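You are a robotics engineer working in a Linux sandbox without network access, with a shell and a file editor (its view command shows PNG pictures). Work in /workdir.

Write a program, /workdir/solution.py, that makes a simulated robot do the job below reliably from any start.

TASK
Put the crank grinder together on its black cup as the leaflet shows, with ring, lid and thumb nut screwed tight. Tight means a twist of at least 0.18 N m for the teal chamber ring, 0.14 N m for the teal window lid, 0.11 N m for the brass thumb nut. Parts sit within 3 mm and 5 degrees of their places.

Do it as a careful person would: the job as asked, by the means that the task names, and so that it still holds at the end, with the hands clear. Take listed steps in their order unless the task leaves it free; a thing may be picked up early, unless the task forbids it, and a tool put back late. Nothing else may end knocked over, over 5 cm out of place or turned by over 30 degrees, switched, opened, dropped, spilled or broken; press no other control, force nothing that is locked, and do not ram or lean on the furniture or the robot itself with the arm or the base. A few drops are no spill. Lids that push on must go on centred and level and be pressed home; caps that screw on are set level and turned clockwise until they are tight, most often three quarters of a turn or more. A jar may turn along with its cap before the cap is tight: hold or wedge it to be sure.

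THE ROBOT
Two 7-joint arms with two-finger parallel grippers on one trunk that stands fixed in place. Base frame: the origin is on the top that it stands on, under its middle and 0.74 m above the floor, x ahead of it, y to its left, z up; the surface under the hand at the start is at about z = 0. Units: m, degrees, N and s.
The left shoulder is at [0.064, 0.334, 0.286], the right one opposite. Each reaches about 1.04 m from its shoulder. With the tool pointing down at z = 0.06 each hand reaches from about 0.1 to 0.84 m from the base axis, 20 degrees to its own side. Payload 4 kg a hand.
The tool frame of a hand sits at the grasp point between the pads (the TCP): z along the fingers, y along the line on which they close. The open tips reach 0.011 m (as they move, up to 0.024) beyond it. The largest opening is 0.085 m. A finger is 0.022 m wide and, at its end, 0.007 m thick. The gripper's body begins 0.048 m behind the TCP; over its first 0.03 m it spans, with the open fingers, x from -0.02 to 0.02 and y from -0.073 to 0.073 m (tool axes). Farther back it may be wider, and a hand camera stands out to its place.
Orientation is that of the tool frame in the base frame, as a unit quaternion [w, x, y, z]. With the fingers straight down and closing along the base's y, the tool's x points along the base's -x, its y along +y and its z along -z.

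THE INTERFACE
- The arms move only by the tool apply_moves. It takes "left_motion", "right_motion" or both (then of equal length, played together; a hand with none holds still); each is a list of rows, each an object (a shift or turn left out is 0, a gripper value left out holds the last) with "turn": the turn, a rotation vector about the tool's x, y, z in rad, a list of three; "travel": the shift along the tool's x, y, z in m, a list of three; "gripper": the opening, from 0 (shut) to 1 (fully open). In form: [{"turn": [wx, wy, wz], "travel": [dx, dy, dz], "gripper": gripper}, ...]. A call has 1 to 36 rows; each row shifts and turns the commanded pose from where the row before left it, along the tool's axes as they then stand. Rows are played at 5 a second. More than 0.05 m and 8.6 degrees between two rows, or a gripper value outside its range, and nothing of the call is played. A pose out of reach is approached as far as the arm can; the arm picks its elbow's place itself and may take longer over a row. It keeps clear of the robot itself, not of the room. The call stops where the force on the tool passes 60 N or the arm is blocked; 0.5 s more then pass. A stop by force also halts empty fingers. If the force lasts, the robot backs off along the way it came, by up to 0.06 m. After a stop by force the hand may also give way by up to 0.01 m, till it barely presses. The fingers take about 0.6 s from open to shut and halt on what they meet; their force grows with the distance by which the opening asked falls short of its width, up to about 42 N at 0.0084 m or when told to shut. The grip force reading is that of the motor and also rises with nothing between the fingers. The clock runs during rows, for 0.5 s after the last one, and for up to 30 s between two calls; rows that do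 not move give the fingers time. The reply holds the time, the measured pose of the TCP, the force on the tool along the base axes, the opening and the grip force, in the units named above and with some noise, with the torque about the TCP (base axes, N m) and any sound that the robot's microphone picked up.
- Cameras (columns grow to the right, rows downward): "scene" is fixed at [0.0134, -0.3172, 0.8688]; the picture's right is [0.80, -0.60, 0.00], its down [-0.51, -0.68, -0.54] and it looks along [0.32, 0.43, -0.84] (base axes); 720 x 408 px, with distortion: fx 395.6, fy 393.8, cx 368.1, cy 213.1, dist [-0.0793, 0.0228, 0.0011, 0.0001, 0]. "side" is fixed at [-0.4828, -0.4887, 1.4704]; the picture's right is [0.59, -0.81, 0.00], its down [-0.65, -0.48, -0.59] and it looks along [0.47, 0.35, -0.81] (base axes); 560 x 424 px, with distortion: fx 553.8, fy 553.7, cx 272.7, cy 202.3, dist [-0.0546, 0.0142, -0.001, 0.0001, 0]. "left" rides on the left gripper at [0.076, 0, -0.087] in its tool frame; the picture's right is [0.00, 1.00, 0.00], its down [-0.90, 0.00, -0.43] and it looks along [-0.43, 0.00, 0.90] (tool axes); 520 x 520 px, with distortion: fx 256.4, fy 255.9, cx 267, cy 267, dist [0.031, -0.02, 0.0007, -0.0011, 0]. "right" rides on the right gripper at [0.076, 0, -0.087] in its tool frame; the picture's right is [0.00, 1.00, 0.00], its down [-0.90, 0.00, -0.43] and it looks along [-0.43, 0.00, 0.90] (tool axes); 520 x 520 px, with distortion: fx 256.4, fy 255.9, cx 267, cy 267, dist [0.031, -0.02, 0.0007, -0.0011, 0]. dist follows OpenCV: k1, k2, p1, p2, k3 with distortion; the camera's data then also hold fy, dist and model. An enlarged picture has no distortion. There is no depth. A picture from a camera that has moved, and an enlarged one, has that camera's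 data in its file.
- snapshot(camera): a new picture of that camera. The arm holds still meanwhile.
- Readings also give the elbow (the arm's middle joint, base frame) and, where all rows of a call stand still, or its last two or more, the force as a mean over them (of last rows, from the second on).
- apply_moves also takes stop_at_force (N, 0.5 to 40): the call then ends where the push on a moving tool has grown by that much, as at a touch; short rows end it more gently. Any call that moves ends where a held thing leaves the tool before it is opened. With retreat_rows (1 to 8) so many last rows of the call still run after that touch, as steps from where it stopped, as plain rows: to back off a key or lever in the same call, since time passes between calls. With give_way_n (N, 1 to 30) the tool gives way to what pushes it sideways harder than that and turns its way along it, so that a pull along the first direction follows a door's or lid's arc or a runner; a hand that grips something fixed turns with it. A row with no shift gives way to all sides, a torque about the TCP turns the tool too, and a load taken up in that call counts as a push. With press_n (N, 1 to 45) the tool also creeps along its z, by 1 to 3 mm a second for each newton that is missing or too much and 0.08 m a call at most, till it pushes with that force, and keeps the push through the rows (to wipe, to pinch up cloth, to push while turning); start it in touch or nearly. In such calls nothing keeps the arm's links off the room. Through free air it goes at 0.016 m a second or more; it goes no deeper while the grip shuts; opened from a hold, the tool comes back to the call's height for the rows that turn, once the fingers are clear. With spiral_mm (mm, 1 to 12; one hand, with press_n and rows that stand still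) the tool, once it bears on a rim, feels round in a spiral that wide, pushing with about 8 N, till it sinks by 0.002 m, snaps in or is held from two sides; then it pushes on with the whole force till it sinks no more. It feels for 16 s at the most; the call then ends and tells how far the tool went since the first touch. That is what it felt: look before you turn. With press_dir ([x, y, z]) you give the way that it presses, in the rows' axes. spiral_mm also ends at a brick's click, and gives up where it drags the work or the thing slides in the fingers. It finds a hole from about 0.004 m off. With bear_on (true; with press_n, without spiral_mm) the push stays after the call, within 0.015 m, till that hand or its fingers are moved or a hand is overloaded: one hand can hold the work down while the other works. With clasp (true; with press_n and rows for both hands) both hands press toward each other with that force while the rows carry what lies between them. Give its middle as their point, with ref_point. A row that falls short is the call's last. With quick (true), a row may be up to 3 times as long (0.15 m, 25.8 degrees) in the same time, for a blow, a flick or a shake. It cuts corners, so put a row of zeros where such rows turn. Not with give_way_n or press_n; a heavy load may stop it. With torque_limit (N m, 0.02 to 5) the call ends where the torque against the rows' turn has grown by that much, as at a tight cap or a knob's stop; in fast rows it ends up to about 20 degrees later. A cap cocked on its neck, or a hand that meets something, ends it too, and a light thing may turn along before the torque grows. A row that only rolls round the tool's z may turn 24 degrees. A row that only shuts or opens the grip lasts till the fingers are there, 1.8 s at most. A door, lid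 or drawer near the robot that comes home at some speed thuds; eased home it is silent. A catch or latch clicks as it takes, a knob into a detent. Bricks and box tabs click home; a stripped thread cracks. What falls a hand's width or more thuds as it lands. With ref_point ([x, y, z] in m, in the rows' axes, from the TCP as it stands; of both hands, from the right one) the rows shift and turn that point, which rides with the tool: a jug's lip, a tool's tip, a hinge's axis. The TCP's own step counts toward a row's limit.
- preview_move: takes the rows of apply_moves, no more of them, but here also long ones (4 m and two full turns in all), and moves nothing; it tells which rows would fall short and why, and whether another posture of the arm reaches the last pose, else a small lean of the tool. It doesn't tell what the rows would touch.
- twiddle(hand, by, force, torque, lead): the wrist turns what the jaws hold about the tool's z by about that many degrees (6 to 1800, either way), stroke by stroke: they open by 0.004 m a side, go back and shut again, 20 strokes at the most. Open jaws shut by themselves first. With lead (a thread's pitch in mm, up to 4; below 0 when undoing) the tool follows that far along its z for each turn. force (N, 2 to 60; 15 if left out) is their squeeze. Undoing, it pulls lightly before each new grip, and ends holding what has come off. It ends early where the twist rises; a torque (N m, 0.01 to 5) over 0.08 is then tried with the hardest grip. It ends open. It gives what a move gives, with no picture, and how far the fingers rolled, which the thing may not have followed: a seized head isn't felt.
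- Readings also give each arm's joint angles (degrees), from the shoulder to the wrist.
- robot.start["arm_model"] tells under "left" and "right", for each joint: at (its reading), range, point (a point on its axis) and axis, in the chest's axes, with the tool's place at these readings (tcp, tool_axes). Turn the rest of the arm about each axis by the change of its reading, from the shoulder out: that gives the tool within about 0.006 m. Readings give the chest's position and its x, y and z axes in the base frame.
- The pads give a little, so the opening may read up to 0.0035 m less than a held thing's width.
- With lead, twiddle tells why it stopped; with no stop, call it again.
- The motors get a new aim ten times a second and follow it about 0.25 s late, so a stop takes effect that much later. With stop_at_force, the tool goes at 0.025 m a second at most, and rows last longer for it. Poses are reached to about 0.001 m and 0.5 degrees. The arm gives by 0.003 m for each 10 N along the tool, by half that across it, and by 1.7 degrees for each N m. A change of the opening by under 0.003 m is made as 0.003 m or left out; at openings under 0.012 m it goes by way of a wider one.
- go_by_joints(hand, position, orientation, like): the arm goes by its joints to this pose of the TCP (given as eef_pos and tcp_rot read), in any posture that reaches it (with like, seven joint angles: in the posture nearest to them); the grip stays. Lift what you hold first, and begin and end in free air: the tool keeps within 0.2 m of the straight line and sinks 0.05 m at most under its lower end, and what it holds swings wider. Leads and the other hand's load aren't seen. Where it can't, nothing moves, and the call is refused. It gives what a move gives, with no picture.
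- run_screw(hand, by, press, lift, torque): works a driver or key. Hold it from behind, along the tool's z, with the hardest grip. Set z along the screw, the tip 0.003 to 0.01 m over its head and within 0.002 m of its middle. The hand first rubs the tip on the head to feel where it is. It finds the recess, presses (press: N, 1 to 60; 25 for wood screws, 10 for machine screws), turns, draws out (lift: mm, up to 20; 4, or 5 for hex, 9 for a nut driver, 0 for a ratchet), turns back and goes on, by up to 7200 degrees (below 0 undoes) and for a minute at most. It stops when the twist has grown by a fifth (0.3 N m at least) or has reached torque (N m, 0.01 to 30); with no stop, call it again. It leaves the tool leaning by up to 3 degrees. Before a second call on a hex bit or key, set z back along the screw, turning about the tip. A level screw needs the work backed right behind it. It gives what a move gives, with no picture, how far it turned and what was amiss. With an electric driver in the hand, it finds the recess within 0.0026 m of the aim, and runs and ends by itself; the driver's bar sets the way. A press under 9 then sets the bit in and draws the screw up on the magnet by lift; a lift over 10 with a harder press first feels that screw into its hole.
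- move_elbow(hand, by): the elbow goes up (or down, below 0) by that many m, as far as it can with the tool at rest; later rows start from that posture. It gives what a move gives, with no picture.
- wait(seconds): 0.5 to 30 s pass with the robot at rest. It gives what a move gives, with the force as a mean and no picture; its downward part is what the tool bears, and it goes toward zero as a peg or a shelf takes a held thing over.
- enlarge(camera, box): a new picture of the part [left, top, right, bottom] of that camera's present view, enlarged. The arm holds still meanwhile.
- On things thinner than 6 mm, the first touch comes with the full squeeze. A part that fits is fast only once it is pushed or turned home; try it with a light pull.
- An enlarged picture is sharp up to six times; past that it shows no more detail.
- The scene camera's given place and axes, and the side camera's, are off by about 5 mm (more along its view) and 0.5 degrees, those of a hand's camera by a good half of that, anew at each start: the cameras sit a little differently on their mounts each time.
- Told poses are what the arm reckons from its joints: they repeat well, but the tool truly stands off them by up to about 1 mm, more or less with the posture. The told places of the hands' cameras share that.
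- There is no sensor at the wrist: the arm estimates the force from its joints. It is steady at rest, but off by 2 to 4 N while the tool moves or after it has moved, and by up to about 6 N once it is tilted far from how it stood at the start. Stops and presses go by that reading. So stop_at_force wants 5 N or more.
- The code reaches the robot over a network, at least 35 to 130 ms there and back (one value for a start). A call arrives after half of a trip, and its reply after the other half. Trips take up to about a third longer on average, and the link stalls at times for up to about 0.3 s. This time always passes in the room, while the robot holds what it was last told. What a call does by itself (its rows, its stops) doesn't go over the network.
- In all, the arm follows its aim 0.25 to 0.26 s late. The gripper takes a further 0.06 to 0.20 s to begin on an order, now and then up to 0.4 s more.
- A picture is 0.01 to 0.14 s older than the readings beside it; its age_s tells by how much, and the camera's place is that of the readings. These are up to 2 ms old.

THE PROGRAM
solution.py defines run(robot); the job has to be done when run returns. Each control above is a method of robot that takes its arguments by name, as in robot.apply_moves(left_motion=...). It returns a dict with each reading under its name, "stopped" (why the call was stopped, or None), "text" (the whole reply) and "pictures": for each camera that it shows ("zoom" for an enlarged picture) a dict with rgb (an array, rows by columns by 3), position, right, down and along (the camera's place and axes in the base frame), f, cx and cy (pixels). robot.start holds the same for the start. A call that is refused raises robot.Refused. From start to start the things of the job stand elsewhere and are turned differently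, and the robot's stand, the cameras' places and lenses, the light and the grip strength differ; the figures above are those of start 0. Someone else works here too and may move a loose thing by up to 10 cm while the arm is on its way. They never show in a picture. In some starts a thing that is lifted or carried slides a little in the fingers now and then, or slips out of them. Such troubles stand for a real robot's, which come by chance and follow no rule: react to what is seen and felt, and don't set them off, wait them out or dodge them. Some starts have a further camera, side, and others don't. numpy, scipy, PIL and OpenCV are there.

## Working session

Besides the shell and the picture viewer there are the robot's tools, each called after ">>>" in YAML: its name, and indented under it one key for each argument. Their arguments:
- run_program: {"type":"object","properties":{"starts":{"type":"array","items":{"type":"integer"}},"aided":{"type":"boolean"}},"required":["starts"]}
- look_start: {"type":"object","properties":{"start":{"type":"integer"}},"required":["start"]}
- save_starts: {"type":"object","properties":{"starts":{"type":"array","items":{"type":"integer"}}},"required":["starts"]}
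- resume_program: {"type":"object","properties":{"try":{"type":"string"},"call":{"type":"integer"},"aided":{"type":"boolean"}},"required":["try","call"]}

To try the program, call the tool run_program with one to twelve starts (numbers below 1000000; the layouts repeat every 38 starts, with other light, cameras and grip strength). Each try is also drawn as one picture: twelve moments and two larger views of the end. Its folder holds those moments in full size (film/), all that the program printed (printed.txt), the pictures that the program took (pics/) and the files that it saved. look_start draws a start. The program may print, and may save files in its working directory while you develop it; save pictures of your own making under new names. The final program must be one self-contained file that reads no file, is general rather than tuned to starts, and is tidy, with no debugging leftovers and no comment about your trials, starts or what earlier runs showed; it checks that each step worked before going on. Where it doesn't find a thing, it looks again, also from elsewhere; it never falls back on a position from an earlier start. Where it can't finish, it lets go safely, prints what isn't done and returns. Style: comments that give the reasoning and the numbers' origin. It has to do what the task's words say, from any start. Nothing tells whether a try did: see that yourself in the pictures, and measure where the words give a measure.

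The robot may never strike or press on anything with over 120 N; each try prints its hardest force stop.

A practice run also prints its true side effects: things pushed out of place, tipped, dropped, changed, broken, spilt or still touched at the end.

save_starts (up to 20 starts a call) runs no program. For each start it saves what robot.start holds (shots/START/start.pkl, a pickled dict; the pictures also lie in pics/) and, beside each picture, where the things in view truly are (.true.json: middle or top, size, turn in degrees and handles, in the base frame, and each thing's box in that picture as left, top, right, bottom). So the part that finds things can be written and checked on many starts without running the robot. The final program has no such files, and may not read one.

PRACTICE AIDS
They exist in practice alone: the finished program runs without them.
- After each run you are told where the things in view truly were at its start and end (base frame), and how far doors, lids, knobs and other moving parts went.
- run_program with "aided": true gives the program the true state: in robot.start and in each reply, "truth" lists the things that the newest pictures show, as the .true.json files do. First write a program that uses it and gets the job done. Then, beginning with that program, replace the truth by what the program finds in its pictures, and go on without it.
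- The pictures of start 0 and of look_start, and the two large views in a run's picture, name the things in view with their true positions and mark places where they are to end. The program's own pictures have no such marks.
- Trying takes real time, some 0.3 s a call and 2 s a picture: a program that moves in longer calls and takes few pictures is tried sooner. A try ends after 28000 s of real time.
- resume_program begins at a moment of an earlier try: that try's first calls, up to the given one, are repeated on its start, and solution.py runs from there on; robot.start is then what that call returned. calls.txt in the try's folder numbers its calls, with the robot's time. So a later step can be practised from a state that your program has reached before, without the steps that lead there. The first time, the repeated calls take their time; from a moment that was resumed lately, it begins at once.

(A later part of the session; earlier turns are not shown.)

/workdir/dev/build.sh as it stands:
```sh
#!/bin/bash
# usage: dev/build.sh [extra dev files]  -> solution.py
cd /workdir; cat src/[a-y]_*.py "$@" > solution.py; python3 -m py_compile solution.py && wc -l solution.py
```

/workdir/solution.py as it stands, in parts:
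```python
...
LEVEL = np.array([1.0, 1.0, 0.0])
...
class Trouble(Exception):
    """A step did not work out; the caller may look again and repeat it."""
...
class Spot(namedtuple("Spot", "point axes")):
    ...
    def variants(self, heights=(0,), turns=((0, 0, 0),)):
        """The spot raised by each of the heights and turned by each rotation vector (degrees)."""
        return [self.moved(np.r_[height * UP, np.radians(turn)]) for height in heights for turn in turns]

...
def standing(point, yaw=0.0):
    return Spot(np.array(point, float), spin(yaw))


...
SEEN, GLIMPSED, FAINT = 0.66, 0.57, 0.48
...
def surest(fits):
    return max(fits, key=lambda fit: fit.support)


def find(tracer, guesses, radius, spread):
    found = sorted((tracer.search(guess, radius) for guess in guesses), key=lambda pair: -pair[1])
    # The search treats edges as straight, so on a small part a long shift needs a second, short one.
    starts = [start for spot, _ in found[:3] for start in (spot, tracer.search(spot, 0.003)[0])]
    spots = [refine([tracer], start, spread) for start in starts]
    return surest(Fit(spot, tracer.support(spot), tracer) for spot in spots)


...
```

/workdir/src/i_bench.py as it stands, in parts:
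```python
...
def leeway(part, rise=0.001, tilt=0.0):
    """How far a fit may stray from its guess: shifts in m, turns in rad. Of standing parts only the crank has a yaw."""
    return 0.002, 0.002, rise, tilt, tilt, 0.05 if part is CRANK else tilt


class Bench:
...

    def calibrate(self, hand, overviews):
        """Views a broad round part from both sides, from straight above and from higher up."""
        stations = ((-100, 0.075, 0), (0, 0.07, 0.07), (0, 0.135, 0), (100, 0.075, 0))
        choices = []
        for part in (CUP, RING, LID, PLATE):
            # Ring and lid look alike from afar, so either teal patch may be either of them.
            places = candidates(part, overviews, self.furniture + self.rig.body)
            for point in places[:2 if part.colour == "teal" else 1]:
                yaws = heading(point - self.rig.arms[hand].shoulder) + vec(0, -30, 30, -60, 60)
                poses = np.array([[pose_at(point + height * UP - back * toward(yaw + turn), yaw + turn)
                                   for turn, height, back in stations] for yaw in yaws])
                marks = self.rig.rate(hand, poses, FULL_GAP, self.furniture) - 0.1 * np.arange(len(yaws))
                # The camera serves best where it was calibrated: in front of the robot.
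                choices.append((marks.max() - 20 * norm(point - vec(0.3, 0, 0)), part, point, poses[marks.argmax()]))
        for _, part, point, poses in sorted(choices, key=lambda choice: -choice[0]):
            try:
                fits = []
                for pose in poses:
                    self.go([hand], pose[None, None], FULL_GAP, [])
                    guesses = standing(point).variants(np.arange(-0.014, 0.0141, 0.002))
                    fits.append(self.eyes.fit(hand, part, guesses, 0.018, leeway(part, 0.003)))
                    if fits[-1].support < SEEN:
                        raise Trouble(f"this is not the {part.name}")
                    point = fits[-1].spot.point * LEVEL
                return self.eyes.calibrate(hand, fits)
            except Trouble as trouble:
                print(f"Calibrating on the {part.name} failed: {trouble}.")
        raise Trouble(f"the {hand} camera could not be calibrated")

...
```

```bash
cd /workdir && python - <<'EOF'
p='src/i_bench.py'; s=open(p).read()
old='''                    guesses = standing(point).variants(np.arange(-0.014, 0.0141, 0.002))
                    fits.append(self.eyes.fit(hand, part, guesses, 0.018, leeway(part, 0.003)))
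                    if fits[-1].support < SEEN:
                        raise Trouble(f"this is not the {part.name}")
                    point = fits[-1].spot.point * LEVEL
'''
new='''                    fits.append(self.gauge(hand, part, point))
                    point = fits[-1].spot.point * LEVEL
'''
assert s.count(old)==1; s=s.replace(old,new)
old='''    def calibrate(self, hand, overviews):
'''
new='''    def gauge(self, hand, part, point):
        """Fits a round part on the table with a camera not yet calibrated, to which it may seem
        off in place and in height by two or three times the mount's spread."""
        heights, spread = np.arange(-0.014, 0.0141, 0.002), leeway(part, 0.003)
        fit = self.eyes.fit(hand, part, standing(point).variants(heights), 0.018, spread)
        if fit.tracer is not None:
            # A long shift can leave the outline on the wrong ones of the concentric rims, so the
            # heights are tried again at the place found.
            fit = surest([fit, find(fit.tracer, standing(fit.spot.point * LEVEL).variants(heights), 0.004, spread)])
        if fit.support < SEEN:
            raise Trouble(f"this is not the {part.name}")
        return fit

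    def calibrate(self, hand, overviews):
'''
assert s.count(old)==1; s=s.replace(old,new); open(p,'w').write(s)
EOF
dev/build.sh && python -m py_compile solution.py && awk 'length>120' solution.py | wc -l && diff dev/sol_043.py solution.py
```

```text
2135 solution.py
0
1317a1318,1330
>     def gauge(self, hand, part, point):
>         """Fits a round part on the table with a camera not yet calibrated, to which it may seem
>         off in place and in height by two or three times the mount's spread."""
>         heights, spread = np.arange(-0.014, 0.0141, 0.002), leeway(part, 0.003)
>         fit = self.eyes.fit(hand, part, standing(point).variants(heights), 0.018, spread)
>         if fit.tracer is not None:
>             # A long shift can leave the outline on the wrong ones of the concentric rims, so the
>             # heights are tried again at the place found.
>             fit = surest([fit, find(fit.tracer, standing(fit.spot.point * LEVEL).variants(heights), 0.004, spread)])
>         if fit.support < SEEN:
>             raise Trouble(f"this is not the {part.name}")
>         return fit
> 
1337,1340c1350
<                     guesses = standing(point).variants(np.arange(-0.014, 0.0141, 0.002))
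<                     fits.append(self.eyes.fit(hand, part, guesses, 0.018, leeway(part, 0.003)))
<                     if fits[-1].support < SEEN:
<                         raise Trouble(f"this is not the {part.name}")
---
>                     fits.append(self.gauge(hand, part, point))
```

>>> run_program:
  starts: [206]

```text
start 206: the program ran to its end; ended at 1195 s after 723 calls; force stops 0; side effects: none; picture: runs/044_start206/film.png
truly, at the start (base frame, m): black catch cup middle [0.354, 0.24, 0.011], turned -176.0 degrees; gold sifting screen middle [0.275, 0.298, 0.006], turned -9.0 degrees; red toothed plate middle [0.315, -0.051, 0.008], turned -13.0 degrees; purple rotor middle [0.409, 0.059, 0.021], turned 111.0 degrees; grinder crank middle [0.24, -0.271, 0.015], turned -175.0 degrees; teal chamber ring middle [0.189, 0.104, 0.017], turned 82.0 degrees; teal window lid middle [0.155, 0.307, 0.011], turned -174.0 degrees; brass thumb nut middle [0.105, -0.087, 0.006], turned -10.0 degrees; leaflet middle [0.59, 0.175, 0.133], turned -85.0 degrees; stock carton middle [0.3, -0.37, 0.045], turned -87.0 degrees; stock carton middle [0.3, 0.63, 0.045], turned -93.0 degrees
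truly, at the end (base frame, m): black catch cup middle [0.377, 0.236, 0.011], turned 129.0 degrees; gold sifting screen middle [0.377, 0.235, 0.023], turned 78.0 degrees; red toothed plate middle [0.378, 0.236, 0.053], turned -113.0 degrees; purple rotor middle [0.378, 0.236, 0.073], turned -7.0 degrees; grinder crank middle [0.375, 0.216, 0.089], turned -98.0 degrees; teal chamber ring middle [0.377, 0.236, 0.033], turned -7.0 degrees; teal window lid middle [0.377, 0.236, 0.056], turned 130.0 degrees; brass thumb nut middle [0.378, 0.236, 0.088], turned -21.0 degrees; stock carton middle [0.3, -0.37, 0.045], turned -87.0 degrees; stock carton middle [0.3, 0.63, 0.045], turned -93.0 degrees
The ring is tight: the turning wrist read 0.60 N m.
The lid is tight: the turning wrist read 0.81 N m.
The nut is tight: the crank's knob bore 0.22 N m.
The grinder is assembled and its three threads are tight.
```

```bash
cd /workdir && cp solution.py dev/sol_044.py && cmp solution.py runs/044_start206/solution.py && echo "same as tested" && ls runs | tail -3
```

```text
same as tested
043_start211
043_start220
044_start206
```

>>> run_program:
  starts: [229,231,233,234,236,238,240,243,246,250,253,256]

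```text
start 229: the program ran to its end; ended at 1206 s after 694 calls; force stops 0; side effects: none; picture: runs/045_start229/film.png
truly, at the start (base frame, m): black catch cup middle [0.201, 0.228, 0.011], turned 36.0 degrees; gold sifting screen middle [0.405, 0.109, 0.006], turned -18.0 degrees; red toothed plate middle [0.14, -0.061, 0.008], turned -154.0 degrees; purple rotor middle [0.174, 0.361, 0.021], turned 45.0 degrees; grinder crank middle [0.222, -0.207, 0.015], turned 15.0 degrees; teal chamber ring middle [0.317, -0.242, 0.017], turned 114.0 degrees; teal window lid middle [0.275, 0.056, 0.011], turned 172.0 degrees; brass thumb nut middle [0.47, 0.279, 0.006], turned -107.0 degrees; leaflet middle [0.653, 0.077, 0.133], turned -92.0 degrees; stock carton middle [0.35, 0.58, 0.045], turned -93.0 degrees; stock carton middle [0.35, -0.42, 0.045], turned -87.0 degrees
truly, at the end (base frame, m): black catch cup middle [0.352, -0.057, 0.011], turned 41.0 degrees; gold sifting screen middle [0.352, -0.057, 0.023], turned 169.0 degrees; red toothed plate middle [0.352, -0.057, 0.053], turned -121.0 degrees; purple rotor middle [0.352, -0.057, 0.073], turned 90.0 degrees; grinder crank middle [0.351, -0.037, 0.089], turned 90.0 degrees; teal chamber ring middle [0.352, -0.057, 0.033], turned -140.0 degrees; teal window lid middle [0.352, -0.057, 0.056], turned -100.0 degrees; brass thumb nut middle [0.352, -0.057, 0.088], turned 83.0 degrees; stock carton middle [0.35, -0.42, 0.045], turned -87.0 degrees; stock carton middle [0.35, 0.58, 0.045], turned -93.0 degrees
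Calibrating on the ring failed: this is not the ring.
The ring is tight: the turning wrist read 0.69 N m.
The lid is tight: the turning wrist read 0.70 N m.
The nut is tight: the crank's knob bore 0.22 N m.
The grinder is assembled and its three threads are tight.

start 231: the program ran to its end; ended at 1193 s after 682 calls; force stops 0; side effects: none; picture: runs/045_start231/film.png
truly, at the start (base frame, m): black catch cup middle [0.162, 0.245, 0.011], turned -84.0 degrees; gold sifting screen middle [0.505, 0.154, 0.006], turned -18.0 degrees; red toothed plate middle [0.387, -0.276, 0.008], turned 122.0 degrees; purple rotor middle [0.391, 0.085, 0.021], turned -7.0 degrees; grinder crank middle [0.388, 0.016, 0.015], turned 129.0 degrees; teal chamber ring middle [0.402, -0.168, 0.017], turned 150.0 degrees; teal window lid middle [0.381, 0.397, 0.011], turned 172.0 degrees; brass thumb nut middle [0.28, 0.032, 0.006], turned 60.0 degrees; stock carton middle [0.4, 0.53, 0.045], turned -93.0 degrees; leaflet middle [0.688, 0.081, 0.133], turned -89.0 degrees
truly, at the end (base frame, m): black catch cup middle [0.277, -0.115, 0.011], turned 75.0 degrees; gold sifting screen middle [0.276, -0.115, 0.023], turned 180.0 degrees; red toothed plate middle [0.277, -0.115, 0.053], turned -53.0 degrees; purple rotor middle [0.277, -0.116, 0.073], turned 86.0 degrees; grinder crank middle [0.256, -0.114, 0.089], turned 175.0 degrees; teal chamber ring middle [0.277, -0.115, 0.033], turned -142.0 degrees; teal window lid middle [0.277, -0.115, 0.056], turned 118.0 degrees; brass thumb nut middle [0.277, -0.116, 0.088], turned -122.0 degrees; stock carton middle [0.4, -0.47, 0.045], turned -87.0 degrees; stock carton middle [0.4, 0.53, 0.045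], turned -93.0 degrees
Calibrating on the lid failed: this is not the lid.
The ring is tight: the turning wrist read 0.66 N m.
The lid is tight: the turning wrist read 0.75 N m.
The nut is tight: the crank's knob bore 0.28 N m.
The grinder is assembled and its three threads are tight.

start 233: the program ran to its end; ended at 1181 s after 747 calls; force stops 0; side effects: none; picture: runs/045_start233/film.png
truly, at the start (base frame, m): black catch cup middle [0.385, -0.177, 0.011], turned -174.0 degrees; gold sifting screen middle [0.478, 0.066, 0.006], turned 59.0 degrees; red toothed plate middle [0.202, -0.327, 0.008], turned 116.0 degrees; purple rotor middle [0.432, 0.256, 0.021], turned -113.0 degrees; grinder crank middle [0.473, -0.093, 0.015], turned -126.0 degrees; teal chamber ring middle [0.28, 0.16, 0.017], turned -60.0 degrees; teal window lid middle [0.531, 0.327, 0.011], turned 73.0 degrees; brass thumb nut middle [0.388, 0.026, 0.006], turned 28.0 degrees; leaflet middle [0.715, 0.017, 0.133], turned -89.0 degrees; stock carton middle [0.4, -0.47, 0.045], turned -87.0 degrees
truly, at the end (base frame, m): black catch cup middle [0.377, -0.18, 0.011], turned 154.0 degrees; gold sifting screen middle [0.377, -0.181, 0.023], turned 90.0 degrees; red toothed plate middle [0.377, -0.18, 0.053], turned 65.0 degrees; purple rotor middle [0.378, -0.18, 0.073], turned -178.0 degrees; grinder crank middle [0.376, -0.16, 0.089], turned 95.0 degrees; teal chamber ring middle [0.377, -0.18, 0.033], turned 69.0 degrees; teal window lid middle [0.377, -0.18, 0.056], turned -26.0 degrees; brass thumb nut middle [0.378, -0.18, 0.088], turned -16.0 degrees; stock carton middle [0.4, -0.47, 0.045], turned -87.0 degrees; stock carton middle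 [0.4, 0.53, 0.045], turned -93.0 degrees
The ring is tight: the turning wrist read 0.57 N m.
At the plate: the part has slipped out of the fingers.
At the rotor: the part has slipped out of the fingers.
The lid is tight: the turning wrist read 0.66 N m.
The nut is tight: the crank's knob bore 0.21 N m.
The grinder is assembled and its three threads are tight.

start 234: the program ran to its end; ended at 1045 s after 650 calls; force stops 0; side effects: none; picture: runs/045_start234/film.png
truly, at the start (base frame, m): black catch cup middle [0.526, 0.265, 0.011], turned -20.0 degrees; gold sifting screen middle [0.495, 0.183, 0.006], turned 14.0 degrees; red toothed plate middle [0.34, -0.228, 0.008], turned 17.0 degrees; purple rotor middle [0.539, 0.114, 0.021], turned -86.0 degrees; grinder crank middle [0.489, -0.134, 0.015], turned 151.0 degrees; teal chamber ring middle [0.532, -0.05, 0.017], turned -140.0 degrees; teal window lid middle [0.429, 0.008, 0.011], turned -93.0 degrees; brass thumb nut middle [0.473, -0.232, 0.006], turned -76.0 degrees; stock carton middle [0.4, 0.43, 0.045], turned -93.0 degrees; leaflet middle [0.696, -0.104, 0.133], turned -90.0 degrees
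truly, at the end (base frame, m): black catch cup middle [0.343, 0.055, 0.011], turned 32.0 degrees; gold sifting screen middle [0.343, 0.055, 0.023], turned -98.0 degrees; red toothed plate middle [0.343, 0.054, 0.053], turned -55.0 degrees; purple rotor middle [0.343, 0.054, 0.073], turned 179.0 degrees; grinder crank middle [0.342, 0.034, 0.089], turned -93.0 degrees; teal chamber ring middle [0.343, 0.055, 0.033], turned 108.0 degrees; teal window lid middle [0.343, 0.055, 0.056], turned -168.0 degrees; brass thumb nut middle [0.343, 0.054, 0.088], turned 44.0 degrees; stock carton middle [0.4, 0.43, 0.045], turned -93.0 degrees; stock carton middle [0.4, -0.57, 0.045], turned -87.0 degrees
Calibrating on the lid failed: the views of the part disagree.
Calibrating on the ring failed: this is not the ring.
The ring is tight: the turning wrist read 0.76 N m.
The lid is tight: the turning wrist read 0.74 N m.
The nut is tight: the crank's knob bore 0.25 N m.
The grinder is assembled and its three threads are tight.

start 236: the program ran to its end; ended at 1620 s after 931 calls; force stops 0; side effects: none; picture: runs/045_start236/film.png
truly, at the start (base frame, m): black catch cup middle [0.223, 0.028, 0.011], turned 87.0 degrees; gold sifting screen middle [0.366, 0.313, 0.006], turned 1.0 degrees; red toothed plate middle [0.133, -0.2, 0.008], turned 11.0 degrees; purple rotor middle [0.376, 0.12, 0.021], turned 138.0 degrees; grinder crank middle [0.264, -0.232, 0.015], turned -91.0 degrees; teal chamber ring middle [0.272, 0.117, 0.017], turned -62.0 degrees; teal window lid middle [0.236, 0.338, 0.011], turned 78.0 degrees; brass thumb nut middle [0.151, 0.041, 0.006], turned -148.0 degrees; leaflet middle [0.535, -0.036, 0.133], turned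 -91.0 degrees; stock carton middle [0.25, -0.42, 0.045], turned -87.0 degrees
truly, at the end (base frame, m): black catch cup middle [0.328, -0.086, 0.011], turned 124.0 degrees; gold sifting screen middle [0.328, -0.086, 0.023], turned 5.0 degrees; red toothed plate middle [0.328, -0.086, 0.053], turned 4.0 degrees; purple rotor middle [0.328, -0.086, 0.073], turned -5.0 degrees; grinder crank middle [0.329, -0.066, 0.089], turned 86.0 degrees; teal chamber ring middle [0.328, -0.086, 0.033], turned -32.0 degrees; teal window lid middle [0.328, -0.086, 0.056], turned 141.0 degrees; brass thumb nut middle [0.328, -0.086, 0.088], turned -156.0 degrees; stock carton middle [0.25, -0.42, 0.045], turned -87.0 degrees; stock carton middle [0.25, 0.58, 0.045], turned -93.0 degrees
Calibrating on the lid failed: this is not the lid.
At the screen: the screen does not go on.
The ring is tight: the turning wrist read 0.70 N m.
The lid is tight: the turning wrist read 0.71 N m.
At the crank: the part has slipped out of the fingers.
At the crank: the part has slipped out of the fingers.
At the nut: the crank does not sit home.
The nut is tight: the crank's knob bore 0.26 N m.
The grinder is assembled and its three threads are tight.

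start 238: the program ran to its end; ended at 1237 s after 719 calls; force stops 0; side effects: none; picture: runs/045_start238/film.png
truly, at the start (base frame, m): black catch cup middle [0.327, 0.126, 0.011], turned 133.0 degrees; gold sifting screen middle [0.293, 0.292, 0.006], turned 4.0 degrees; red toothed plate middle [0.22, -0.331, 0.008], turned -179.0 degrees; purple rotor middle [0.269, -0.021, 0.021], turned -151.0 degrees; grinder crank middle [0.238, -0.094, 0.015], turned -148.0 degrees; teal chamber ring middle [0.292, -0.167, 0.017], turned -95.0 degrees; teal window lid middle [0.163, 0.243, 0.011], turned -37.0 degrees; brass thumb nut middle [0.16, 0.029, 0.006], turned -7.0 degrees; leaflet middle [0.564, 0.01, 0.133], turned -90.0 degrees; stock carton middle [0.25, 0.48, 0.045], turned -93.0 degrees
truly, at the end (base frame, m): black catch cup middle [0.365, 0.047, 0.011], turned -152.0 degrees; gold sifting screen middle [0.365, 0.047, 0.023], turned 152.0 degrees; red toothed plate middle [0.365, 0.047, 0.053], turned 179.0 degrees; purple rotor middle [0.365, 0.047, 0.073], turned 81.0 degrees; grinder crank middle [0.364, 0.027, 0.089], turned -96.0 degrees; teal chamber ring middle [0.365, 0.047, 0.033], turned -62.0 degrees; teal window lid middle [0.365, 0.047, 0.056], turned 55.0 degrees; brass thumb nut middle [0.365, 0.047, 0.088], turned -180.0 degrees; stock carton middle [0.25, 0.48, 0.045], turned -93.0 degrees; stock carton middle [0.25, -0.52, 0.045], turned -87.0 degrees
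The ring is tight: the turning wrist read 0.64 N m.
At the lid: the part has slipped out of the fingers.
The lid is tight: the turning wrist read 0.58 N m.
The nut is tight: the crank's knob bore 0.22 N m.
The grinder is assembled and its three threads are tight.

start 240: the program ran to its end; ended at 1040 s after 655 calls; force stops 0; side effects: none; picture: runs/045_start240/film.png
truly, at the start (base frame, m): black catch cup middle [0.418, -0.022, 0.011], turned 151.0 degrees; gold sifting screen middle [0.178, 0.269, 0.006], turned -121.0 degrees; red toothed plate middle [0.262, -0.316, 0.008], turned 0.0 degrees; purple rotor middle [0.506, 0.185, 0.021], turned -33.0 degrees; grinder crank middle [0.401, -0.273, 0.015], turned 170.0 degrees; teal chamber ring middle [0.427, -0.114, 0.017], turned -51.0 degrees; teal window lid middle [0.362, 0.216, 0.011], turned -134.0 degrees; brass thumb nut middle [0.499, -0.148, 0.006], turned -140.0 degrees; stock carton middle [0.4, -0.47, 0.045], turned -87.0 degrees; leaflet middle [0.683, 0.162, 0.133], turned -84.0 degrees
truly, at the end (base frame, m): black catch cup middle [0.412, -0.027, 0.011], turned 48.0 degrees; gold sifting screen middle [0.412, -0.027, 0.023], turned -112.0 degrees; red toothed plate middle [0.412, -0.027, 0.053], turned 29.0 degrees; purple rotor middle [0.412, -0.027, 0.073], turned -167.0 degrees; grinder crank middle [0.392, -0.032, 0.089], turned -167.0 degrees; teal chamber ring middle [0.412, -0.027, 0.033], turned -64.0 degrees; teal window lid middle [0.412, -0.027, 0.056], turned -25.0 degrees; brass thumb nut middle [0.412, -0.027, 0.088], turned 74.0 degrees; stock carton middle [0.4, -0.47, 0.045], turned -87.0 degrees; stock carton middle [0.4, 0.53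, 0.045], turned -93.0 degrees
The ring is tight: the turning wrist read 0.71 N m.
The lid is tight: the turning wrist read 0.66 N m.
The nut is tight: the crank's knob bore 0.20 N m.
The grinder is assembled and its three threads are tight.

start 243: the program ran to its end; ended at 1499 s after 946 calls; force stops 0; side effects: none; picture: runs/045_start243/film.png
truly, at the start (base frame, m): black catch cup middle [0.313, 0.148, 0.011], turned 158.0 degrees; gold sifting screen middle [0.227, 0.379, 0.006], turned -5.0 degrees; red toothed plate middle [0.37, -0.075, 0.008], turned 77.0 degrees; purple rotor middle [0.399, 0.198, 0.021], turned 151.0 degrees; grinder crank middle [0.275, -0.072, 0.015], turned 147.0 degrees; teal chamber ring middle [0.209, 0.031, 0.017], turned 51.0 degrees; teal window lid middle [0.414, 0.063, 0.011], turned -105.0 degrees; brass thumb nut middle [0.394, 0.138, 0.006], turned 46.0 degrees; leaflet middle [0.583, 0.17, 0.133], turned -90.0 degrees; stock carton middle [0.3, -0.37, 0.045], turned -87.0 degrees
truly, at the end (base frame, m): black catch cup middle [0.177, -0.091, 0.011], turned -143.0 degrees; gold sifting screen middle [0.177, -0.091, 0.023], turned 27.0 degrees; red toothed plate middle [0.177, -0.091, 0.053], turned 136.0 degrees; purple rotor middle [0.177, -0.091, 0.073], turned 18.0 degrees; grinder crank middle [0.158, -0.098, 0.089], turned -160.0 degrees; teal chamber ring middle [0.177, -0.091, 0.033], turned -48.0 degrees; teal window lid middle [0.177, -0.091, 0.056], turned 72.0 degrees; brass thumb nut middle [0.177, -0.091, 0.088], turned -167.0 degrees; stock carton middle [0.3, -0.37, 0.045], turned -87.0 degrees; stock carton middle [0.3, 0.63, 0.045], turned -93.0 degrees
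Calibrating on the ring failed: this is not the ring.
The ring is tight: the turning wrist read 0.72 N m.
The lid is tight: the turning wrist read 0.54 N m.
The nut is tight: the crank's knob bore 0.20 N m.
At the nut: the right arm finds no way out.
At the nut: the right arm finds no way out.
The nut is tight: the crank's knob bore 0.20 N m.
The grinder is assembled and its three threads are tight.

start 246: the program ran to its end; ended at 1031 s after 637 calls; force stops 0; side effects: none; picture: runs/045_start246/film.png
truly, at the start (base frame, m): black catch cup middle [0.361, 0.056, 0.011], turned 123.0 degrees; gold sifting screen middle [0.423, 0.249, 0.006], turned 6.0 degrees; red toothed plate middle [0.356, -0.057, 0.008], turned 116.0 degrees; purple rotor middle [0.482, -0.055, 0.021], turned -34.0 degrees; grinder crank middle [0.287, -0.244, 0.015], turned 150.0 degrees; teal chamber ring middle [0.382, -0.228, 0.017], turned 65.0 degrees; teal window lid middle [0.453, 0.342, 0.011], turned 124.0 degrees; brass thumb nut middle [0.46, 0.154, 0.006], turned 47.0 degrees; leaflet middle [0.661, 0.118, 0.133], turned -86.0 degrees; stock carton middle [0.4, -0.47, 0.045], turned -87.0 degrees; stock carton middle [0.4, 0.53, 0.045], turned -93.0 degrees
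truly, at the end (base frame, m): black catch cup middle [0.41, 0.094, 0.011], turned 6.0 degrees; gold sifting screen middle [0.41, 0.094, 0.023], turned -65.0 degrees; red toothed plate middle [0.411, 0.094, 0.053], turned 117.0 degrees; purple rotor middle [0.411, 0.094, 0.073], turned -15.0 degrees; grinder crank middle [0.405, 0.074, 0.089], turned -108.0 degrees; teal chamber ring middle [0.41, 0.094, 0.033], turned 31.0 degrees; teal window lid middle [0.41, 0.094, 0.056], turned 68.0 degrees; brass thumb nut middle [0.411, 0.094, 0.088], turned -154.0 degrees; stock carton middle [0.4, -0.47, 0.045], turned -87.0 degrees; stock carton middle [0.4, 0.53, 0.045], turned -93.0 degrees
Calibrating on the cup failed: this is not the cup.
The ring is tight: the turning wrist read 0.85 N m.
The lid is tight: the turning wrist read 0.71 N m.
The nut is tight: the crank's knob bore 0.24 N m.
The grinder is assembled and its three threads are tight.

start 250: the program ran to its end; ended at 1821 s after 994 calls; force stops 0; side effects: none; picture: runs/045_start250/film.png
truly, at the start (base frame, m): black catch cup middle [0.189, 0.112, 0.011], turned 126.0 degrees; gold sifting screen middle [0.327, 0.26, 0.006], turned 44.0 degrees; red toothed plate middle [0.393, 0.079, 0.008], turned -124.0 degrees; purple rotor middle [0.166, -0.051, 0.021], turned -122.0 degrees; grinder crank middle [0.279, -0.301, 0.015], turned 12.0 degrees; teal chamber ring middle [0.399, -0.152, 0.017], turned 58.0 degrees; teal window lid middle [0.482, 0.307, 0.011], turned -150.0 degrees; brass thumb nut middle [0.397, -0.056, 0.006], turned 49.0 degrees; leaflet middle [0.609, 0.034, 0.133], turned -89.0 degrees; stock carton middle [0.3, 0.53, 0.045], turned -93.0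 degrees
truly, at the end (base frame, m): black catch cup middle [0.291, 0.1, 0.011], turned 96.0 degrees; gold sifting screen middle [0.291, 0.1, 0.023], turned 170.0 degrees; red toothed plate middle [0.291, 0.1, 0.053], turned 69.0 degrees; purple rotor middle [0.292, 0.1, 0.073], turned 87.0 degrees; grinder crank middle [0.29, 0.08, 0.089], turned -95.0 degrees; teal chamber ring middle [0.291, 0.1, 0.033], turned 98.0 degrees; teal window lid middle [0.291, 0.1, 0.056], turned -53.0 degrees; brass thumb nut middle [0.292, 0.1, 0.088], turned -129.0 degrees; stock carton middle [0.3, -0.47, 0.045], turned -87.0 degrees; stock carton middle [0.3, 0.53, 0.045], turned -93.0 degrees
At the cup: the part has slipped out of the fingers.
The ring is tight: the turning wrist read 0.66 N m.
At the rotor: the part has slipped out of the fingers.
At the lid: the part has slipped out of the fingers.
The lid is tight: the turning wrist read 0.83 N m.
At the crank: the part has slipped out of the fingers.
At the crank: the part has slipped out of the fingers.
At the nut: the part has slipped out of the fingers.
The nut is tight: the crank's knob bore 0.24 N m.
The grinder is assembled and its three threads are tight.

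start 253: the program ran to its end; ended at 1192 s after 737 calls; force stops 0; side effects: none; picture: runs/045_start253/film.png
truly, at the start (base frame, m): black catch cup middle [0.285, 0.005, 0.011], turned 171.0 degrees; gold sifting screen middle [0.222, 0.264, 0.006], turned -152.0 degrees; red toothed plate middle [0.414, -0.219, 0.008], turned 80.0 degrees; purple rotor middle [0.278, 0.092, 0.021], turned -145.0 degrees; grinder crank middle [0.379, 0.006, 0.015], turned 21.0 degrees; teal chamber ring middle [0.251, -0.286, 0.017], turned -10.0 degrees; teal window lid middle [0.366, 0.284, 0.011], turned -114.0 degrees; brass thumb nut middle [0.417, 0.14, 0.006], turned 65.0 degrees; leaflet middle [0.588, 0.114, 0.133], turned -96.0 degrees; stock carton middle [0.3, 0.53, 0.045], turned -93.0 degrees; stock carton middle [0.3, -0.47, 0.045], turned -87.0 degrees
truly, at the end (base frame, m): black catch cup middle [0.278, -0.089, 0.011], turned -115.0 degrees; gold sifting screen middle [0.277, -0.089, 0.023], turned 108.0 degrees; red toothed plate middle [0.278, -0.089, 0.053], turned 156.0 degrees; purple rotor middle [0.278, -0.089, 0.073], turned -11.0 degrees; grinder crank middle [0.282, -0.069, 0.089], turned 80.0 degrees; teal chamber ring middle [0.278, -0.089, 0.033], turned 120.0 degrees; teal window lid middle [0.278, -0.089, 0.056], turned 91.0 degrees; brass thumb nut middle [0.278, -0.089, 0.088], turned 102.0 degrees; stock carton middle [0.3, -0.47, 0.045], turned -87.0 degrees; stock carton middle [0.3, 0.53, 0.045], turned -93.0 degrees
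The ring is tight: the turning wrist read 0.67 N m.
The lid is tight: the turning wrist read 0.78 N m.
The nut is tight: the crank's knob bore 0.21 N m.
The grinder is assembled and its three threads are tight.

start 256: the program ran to its end; ended at 1635 s after 950 calls; force stops 0; side effects: none; picture: runs/045_start256/film.png
truly, at the start (base frame, m): black catch cup middle [0.341, -0.103, 0.011], turned -56.0 degrees; gold sifting screen middle [0.044, 0.225, 0.006], turned 16.0 degrees; red toothed plate middle [0.135, 0.061, 0.008], turned 108.0 degrees; purple rotor middle [0.219, 0.032, 0.021], turned 68.0 degrees; grinder crank middle [0.34, 0.057, 0.015], turned 112.0 degrees; teal chamber ring middle [0.221, -0.081, 0.017], turned -20.0 degrees; teal window lid middle [0.123, 0.188, 0.011], turned 40.0 degrees; brass thumb nut middle [-0.034, 0.073, 0.006], turned -117.0 degrees; leaflet middle [0.364, 0.333, 0.133], turned -45.0 degrees; stock carton middle [0.544, -0.262, 0.045], turned -42.0 degrees
truly, at the end (base frame, m): black catch cup middle [0.395, -0.045, 0.011], turned -109.0 degrees; gold sifting screen middle [0.396, -0.045, 0.023], turned 122.0 degrees; red toothed plate middle [0.395, -0.045, 0.053], turned 56.0 degrees; purple rotor middle [0.395, -0.045, 0.073], turned 49.0 degrees; grinder crank middle [0.38, -0.032, 0.089], turned 138.0 degrees; teal chamber ring middle [0.395, -0.045, 0.033], turned -60.0 degrees; teal window lid middle [0.395, -0.045, 0.056], turned 78.0 degrees; brass thumb nut middle [0.395, -0.045, 0.088], turned -102.0 degrees; leaflet middle [0.364, 0.333, 0.133], turned -45.0 degrees; stock carton middle [0.544, -0.262, 0.045], turned -42.0 degrees
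The ring is tight: the turning wrist read 0.66 N m.
At the plate: the part has slipped out of the fingers.
At the plate: the part has slipped out of the fingers.
At the lid: the part has slipped out of the fingers.
The lid is tight: the turning wrist read 0.65 N m.
At the nut: the knob does not come round.
The nut is tight: the crank's knob bore 0.23 N m.
The grinder is assembled and its three threads are tight.
```

View /workdir/runs/045_start243/film.png

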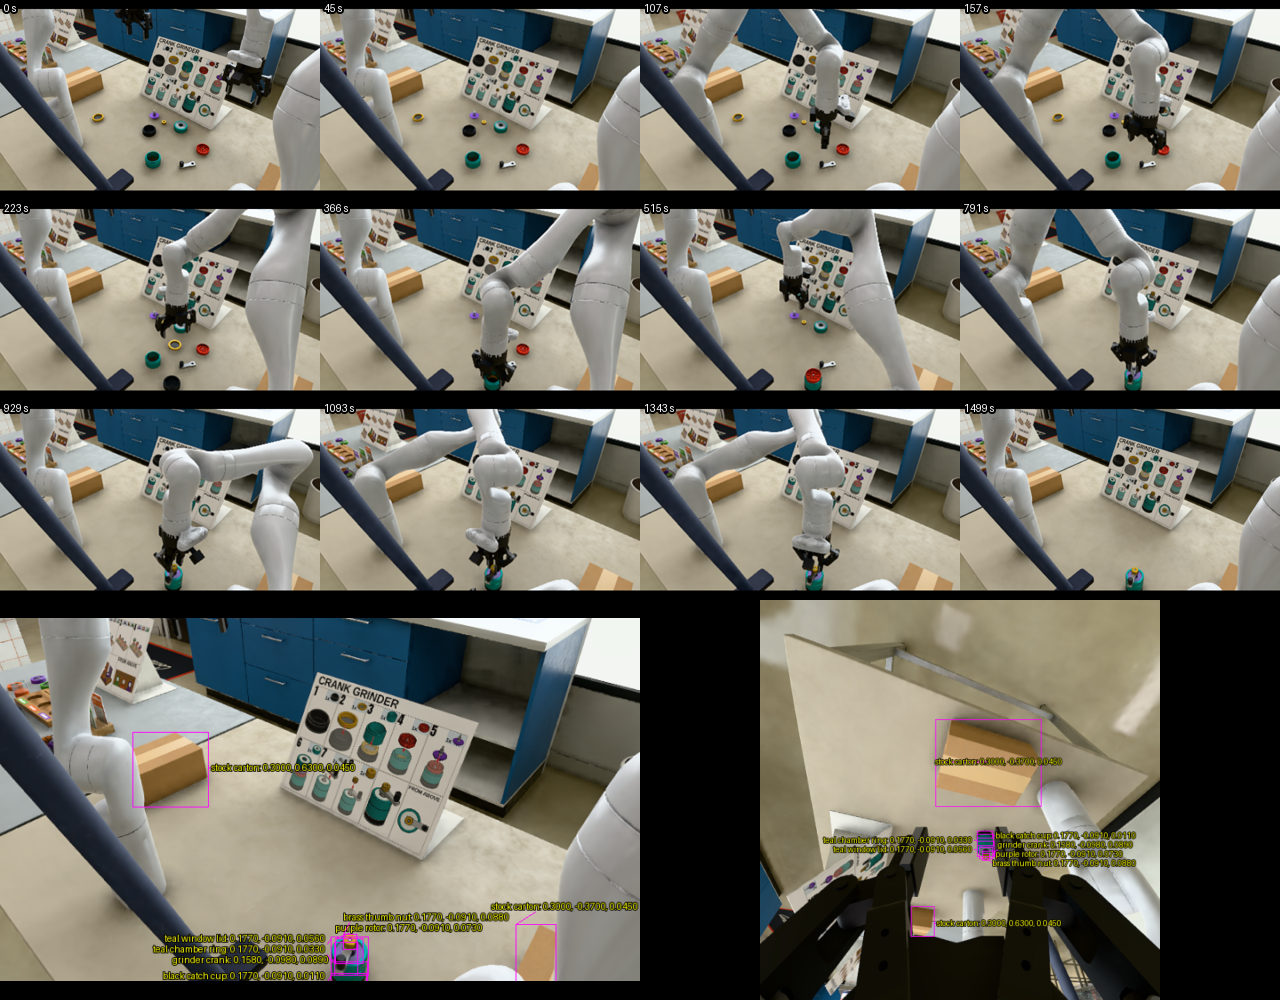

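View /workdir/runs/045_start236/film.png

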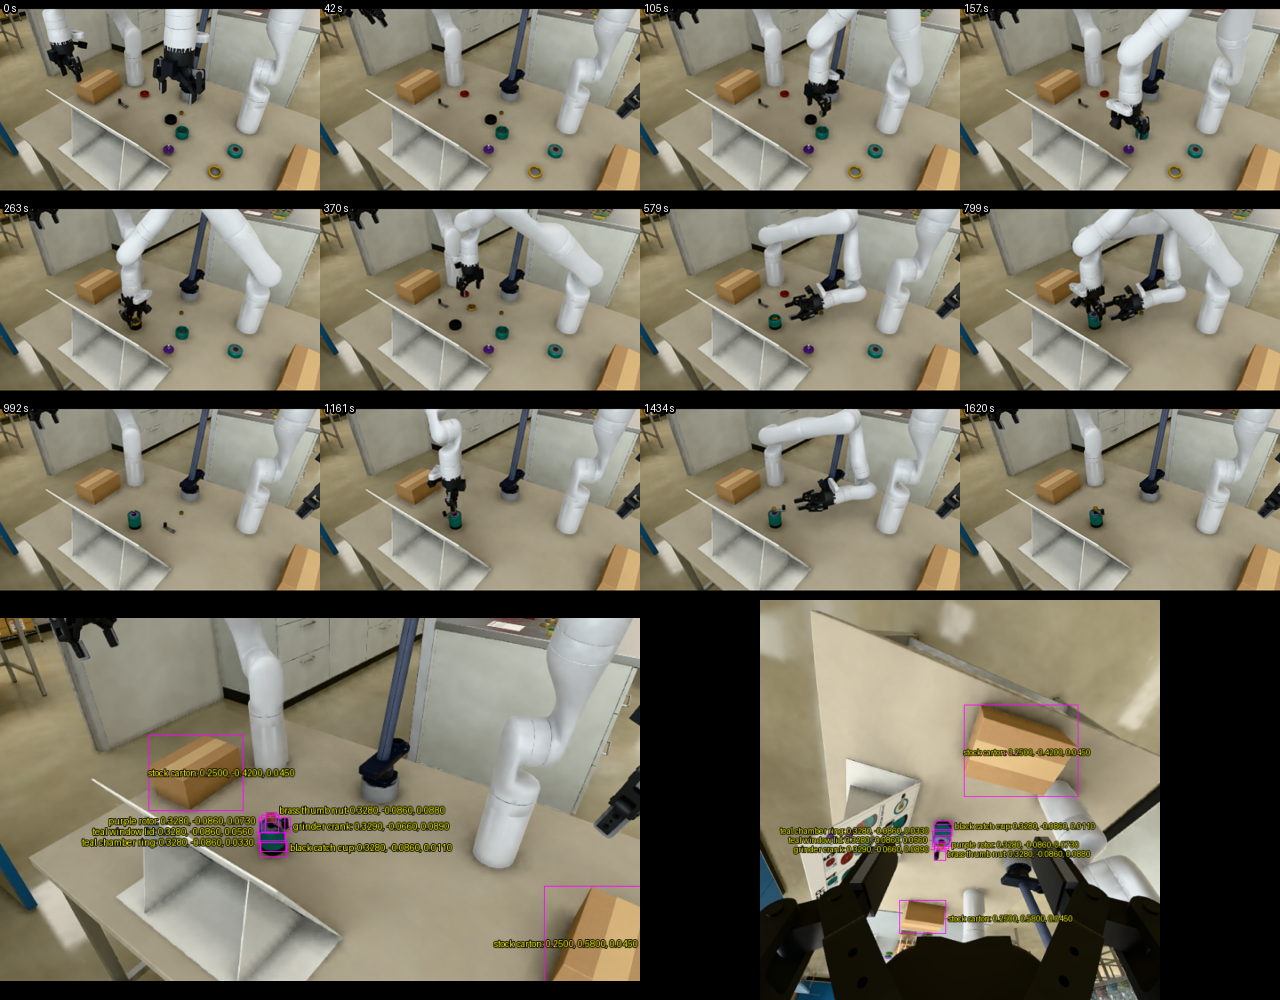

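```bash
cd /workdir && cmp solution.py runs/045_start256/solution.py && echo "same as tested" && grep -c slipped runs/045_start*/printed.txt | tr '\n' ' '; echo; grep -n "no way out" -B22 -A6 src/d_rig.py src/j_hands.py src/l_screw.py | cut -c1-150 | head -60
```

```text
same as tested
runs/045_start229/printed.txt:0 runs/045_start231/printed.txt:0 runs/045_start233/printed.txt:2 runs/045_start234/printed.txt:0 runs/045_start236/printed.txt:2 runs/045_start238/printed.txt:1 runs/045_start240/printed.txt:0 runs/045_start243/printed.txt:0 runs/045_start246/printed.txt:0 runs/045_start250/printed.txt:6 runs/045_start253/printed.txt:0 runs/045_start256/printed.txt:3 
```

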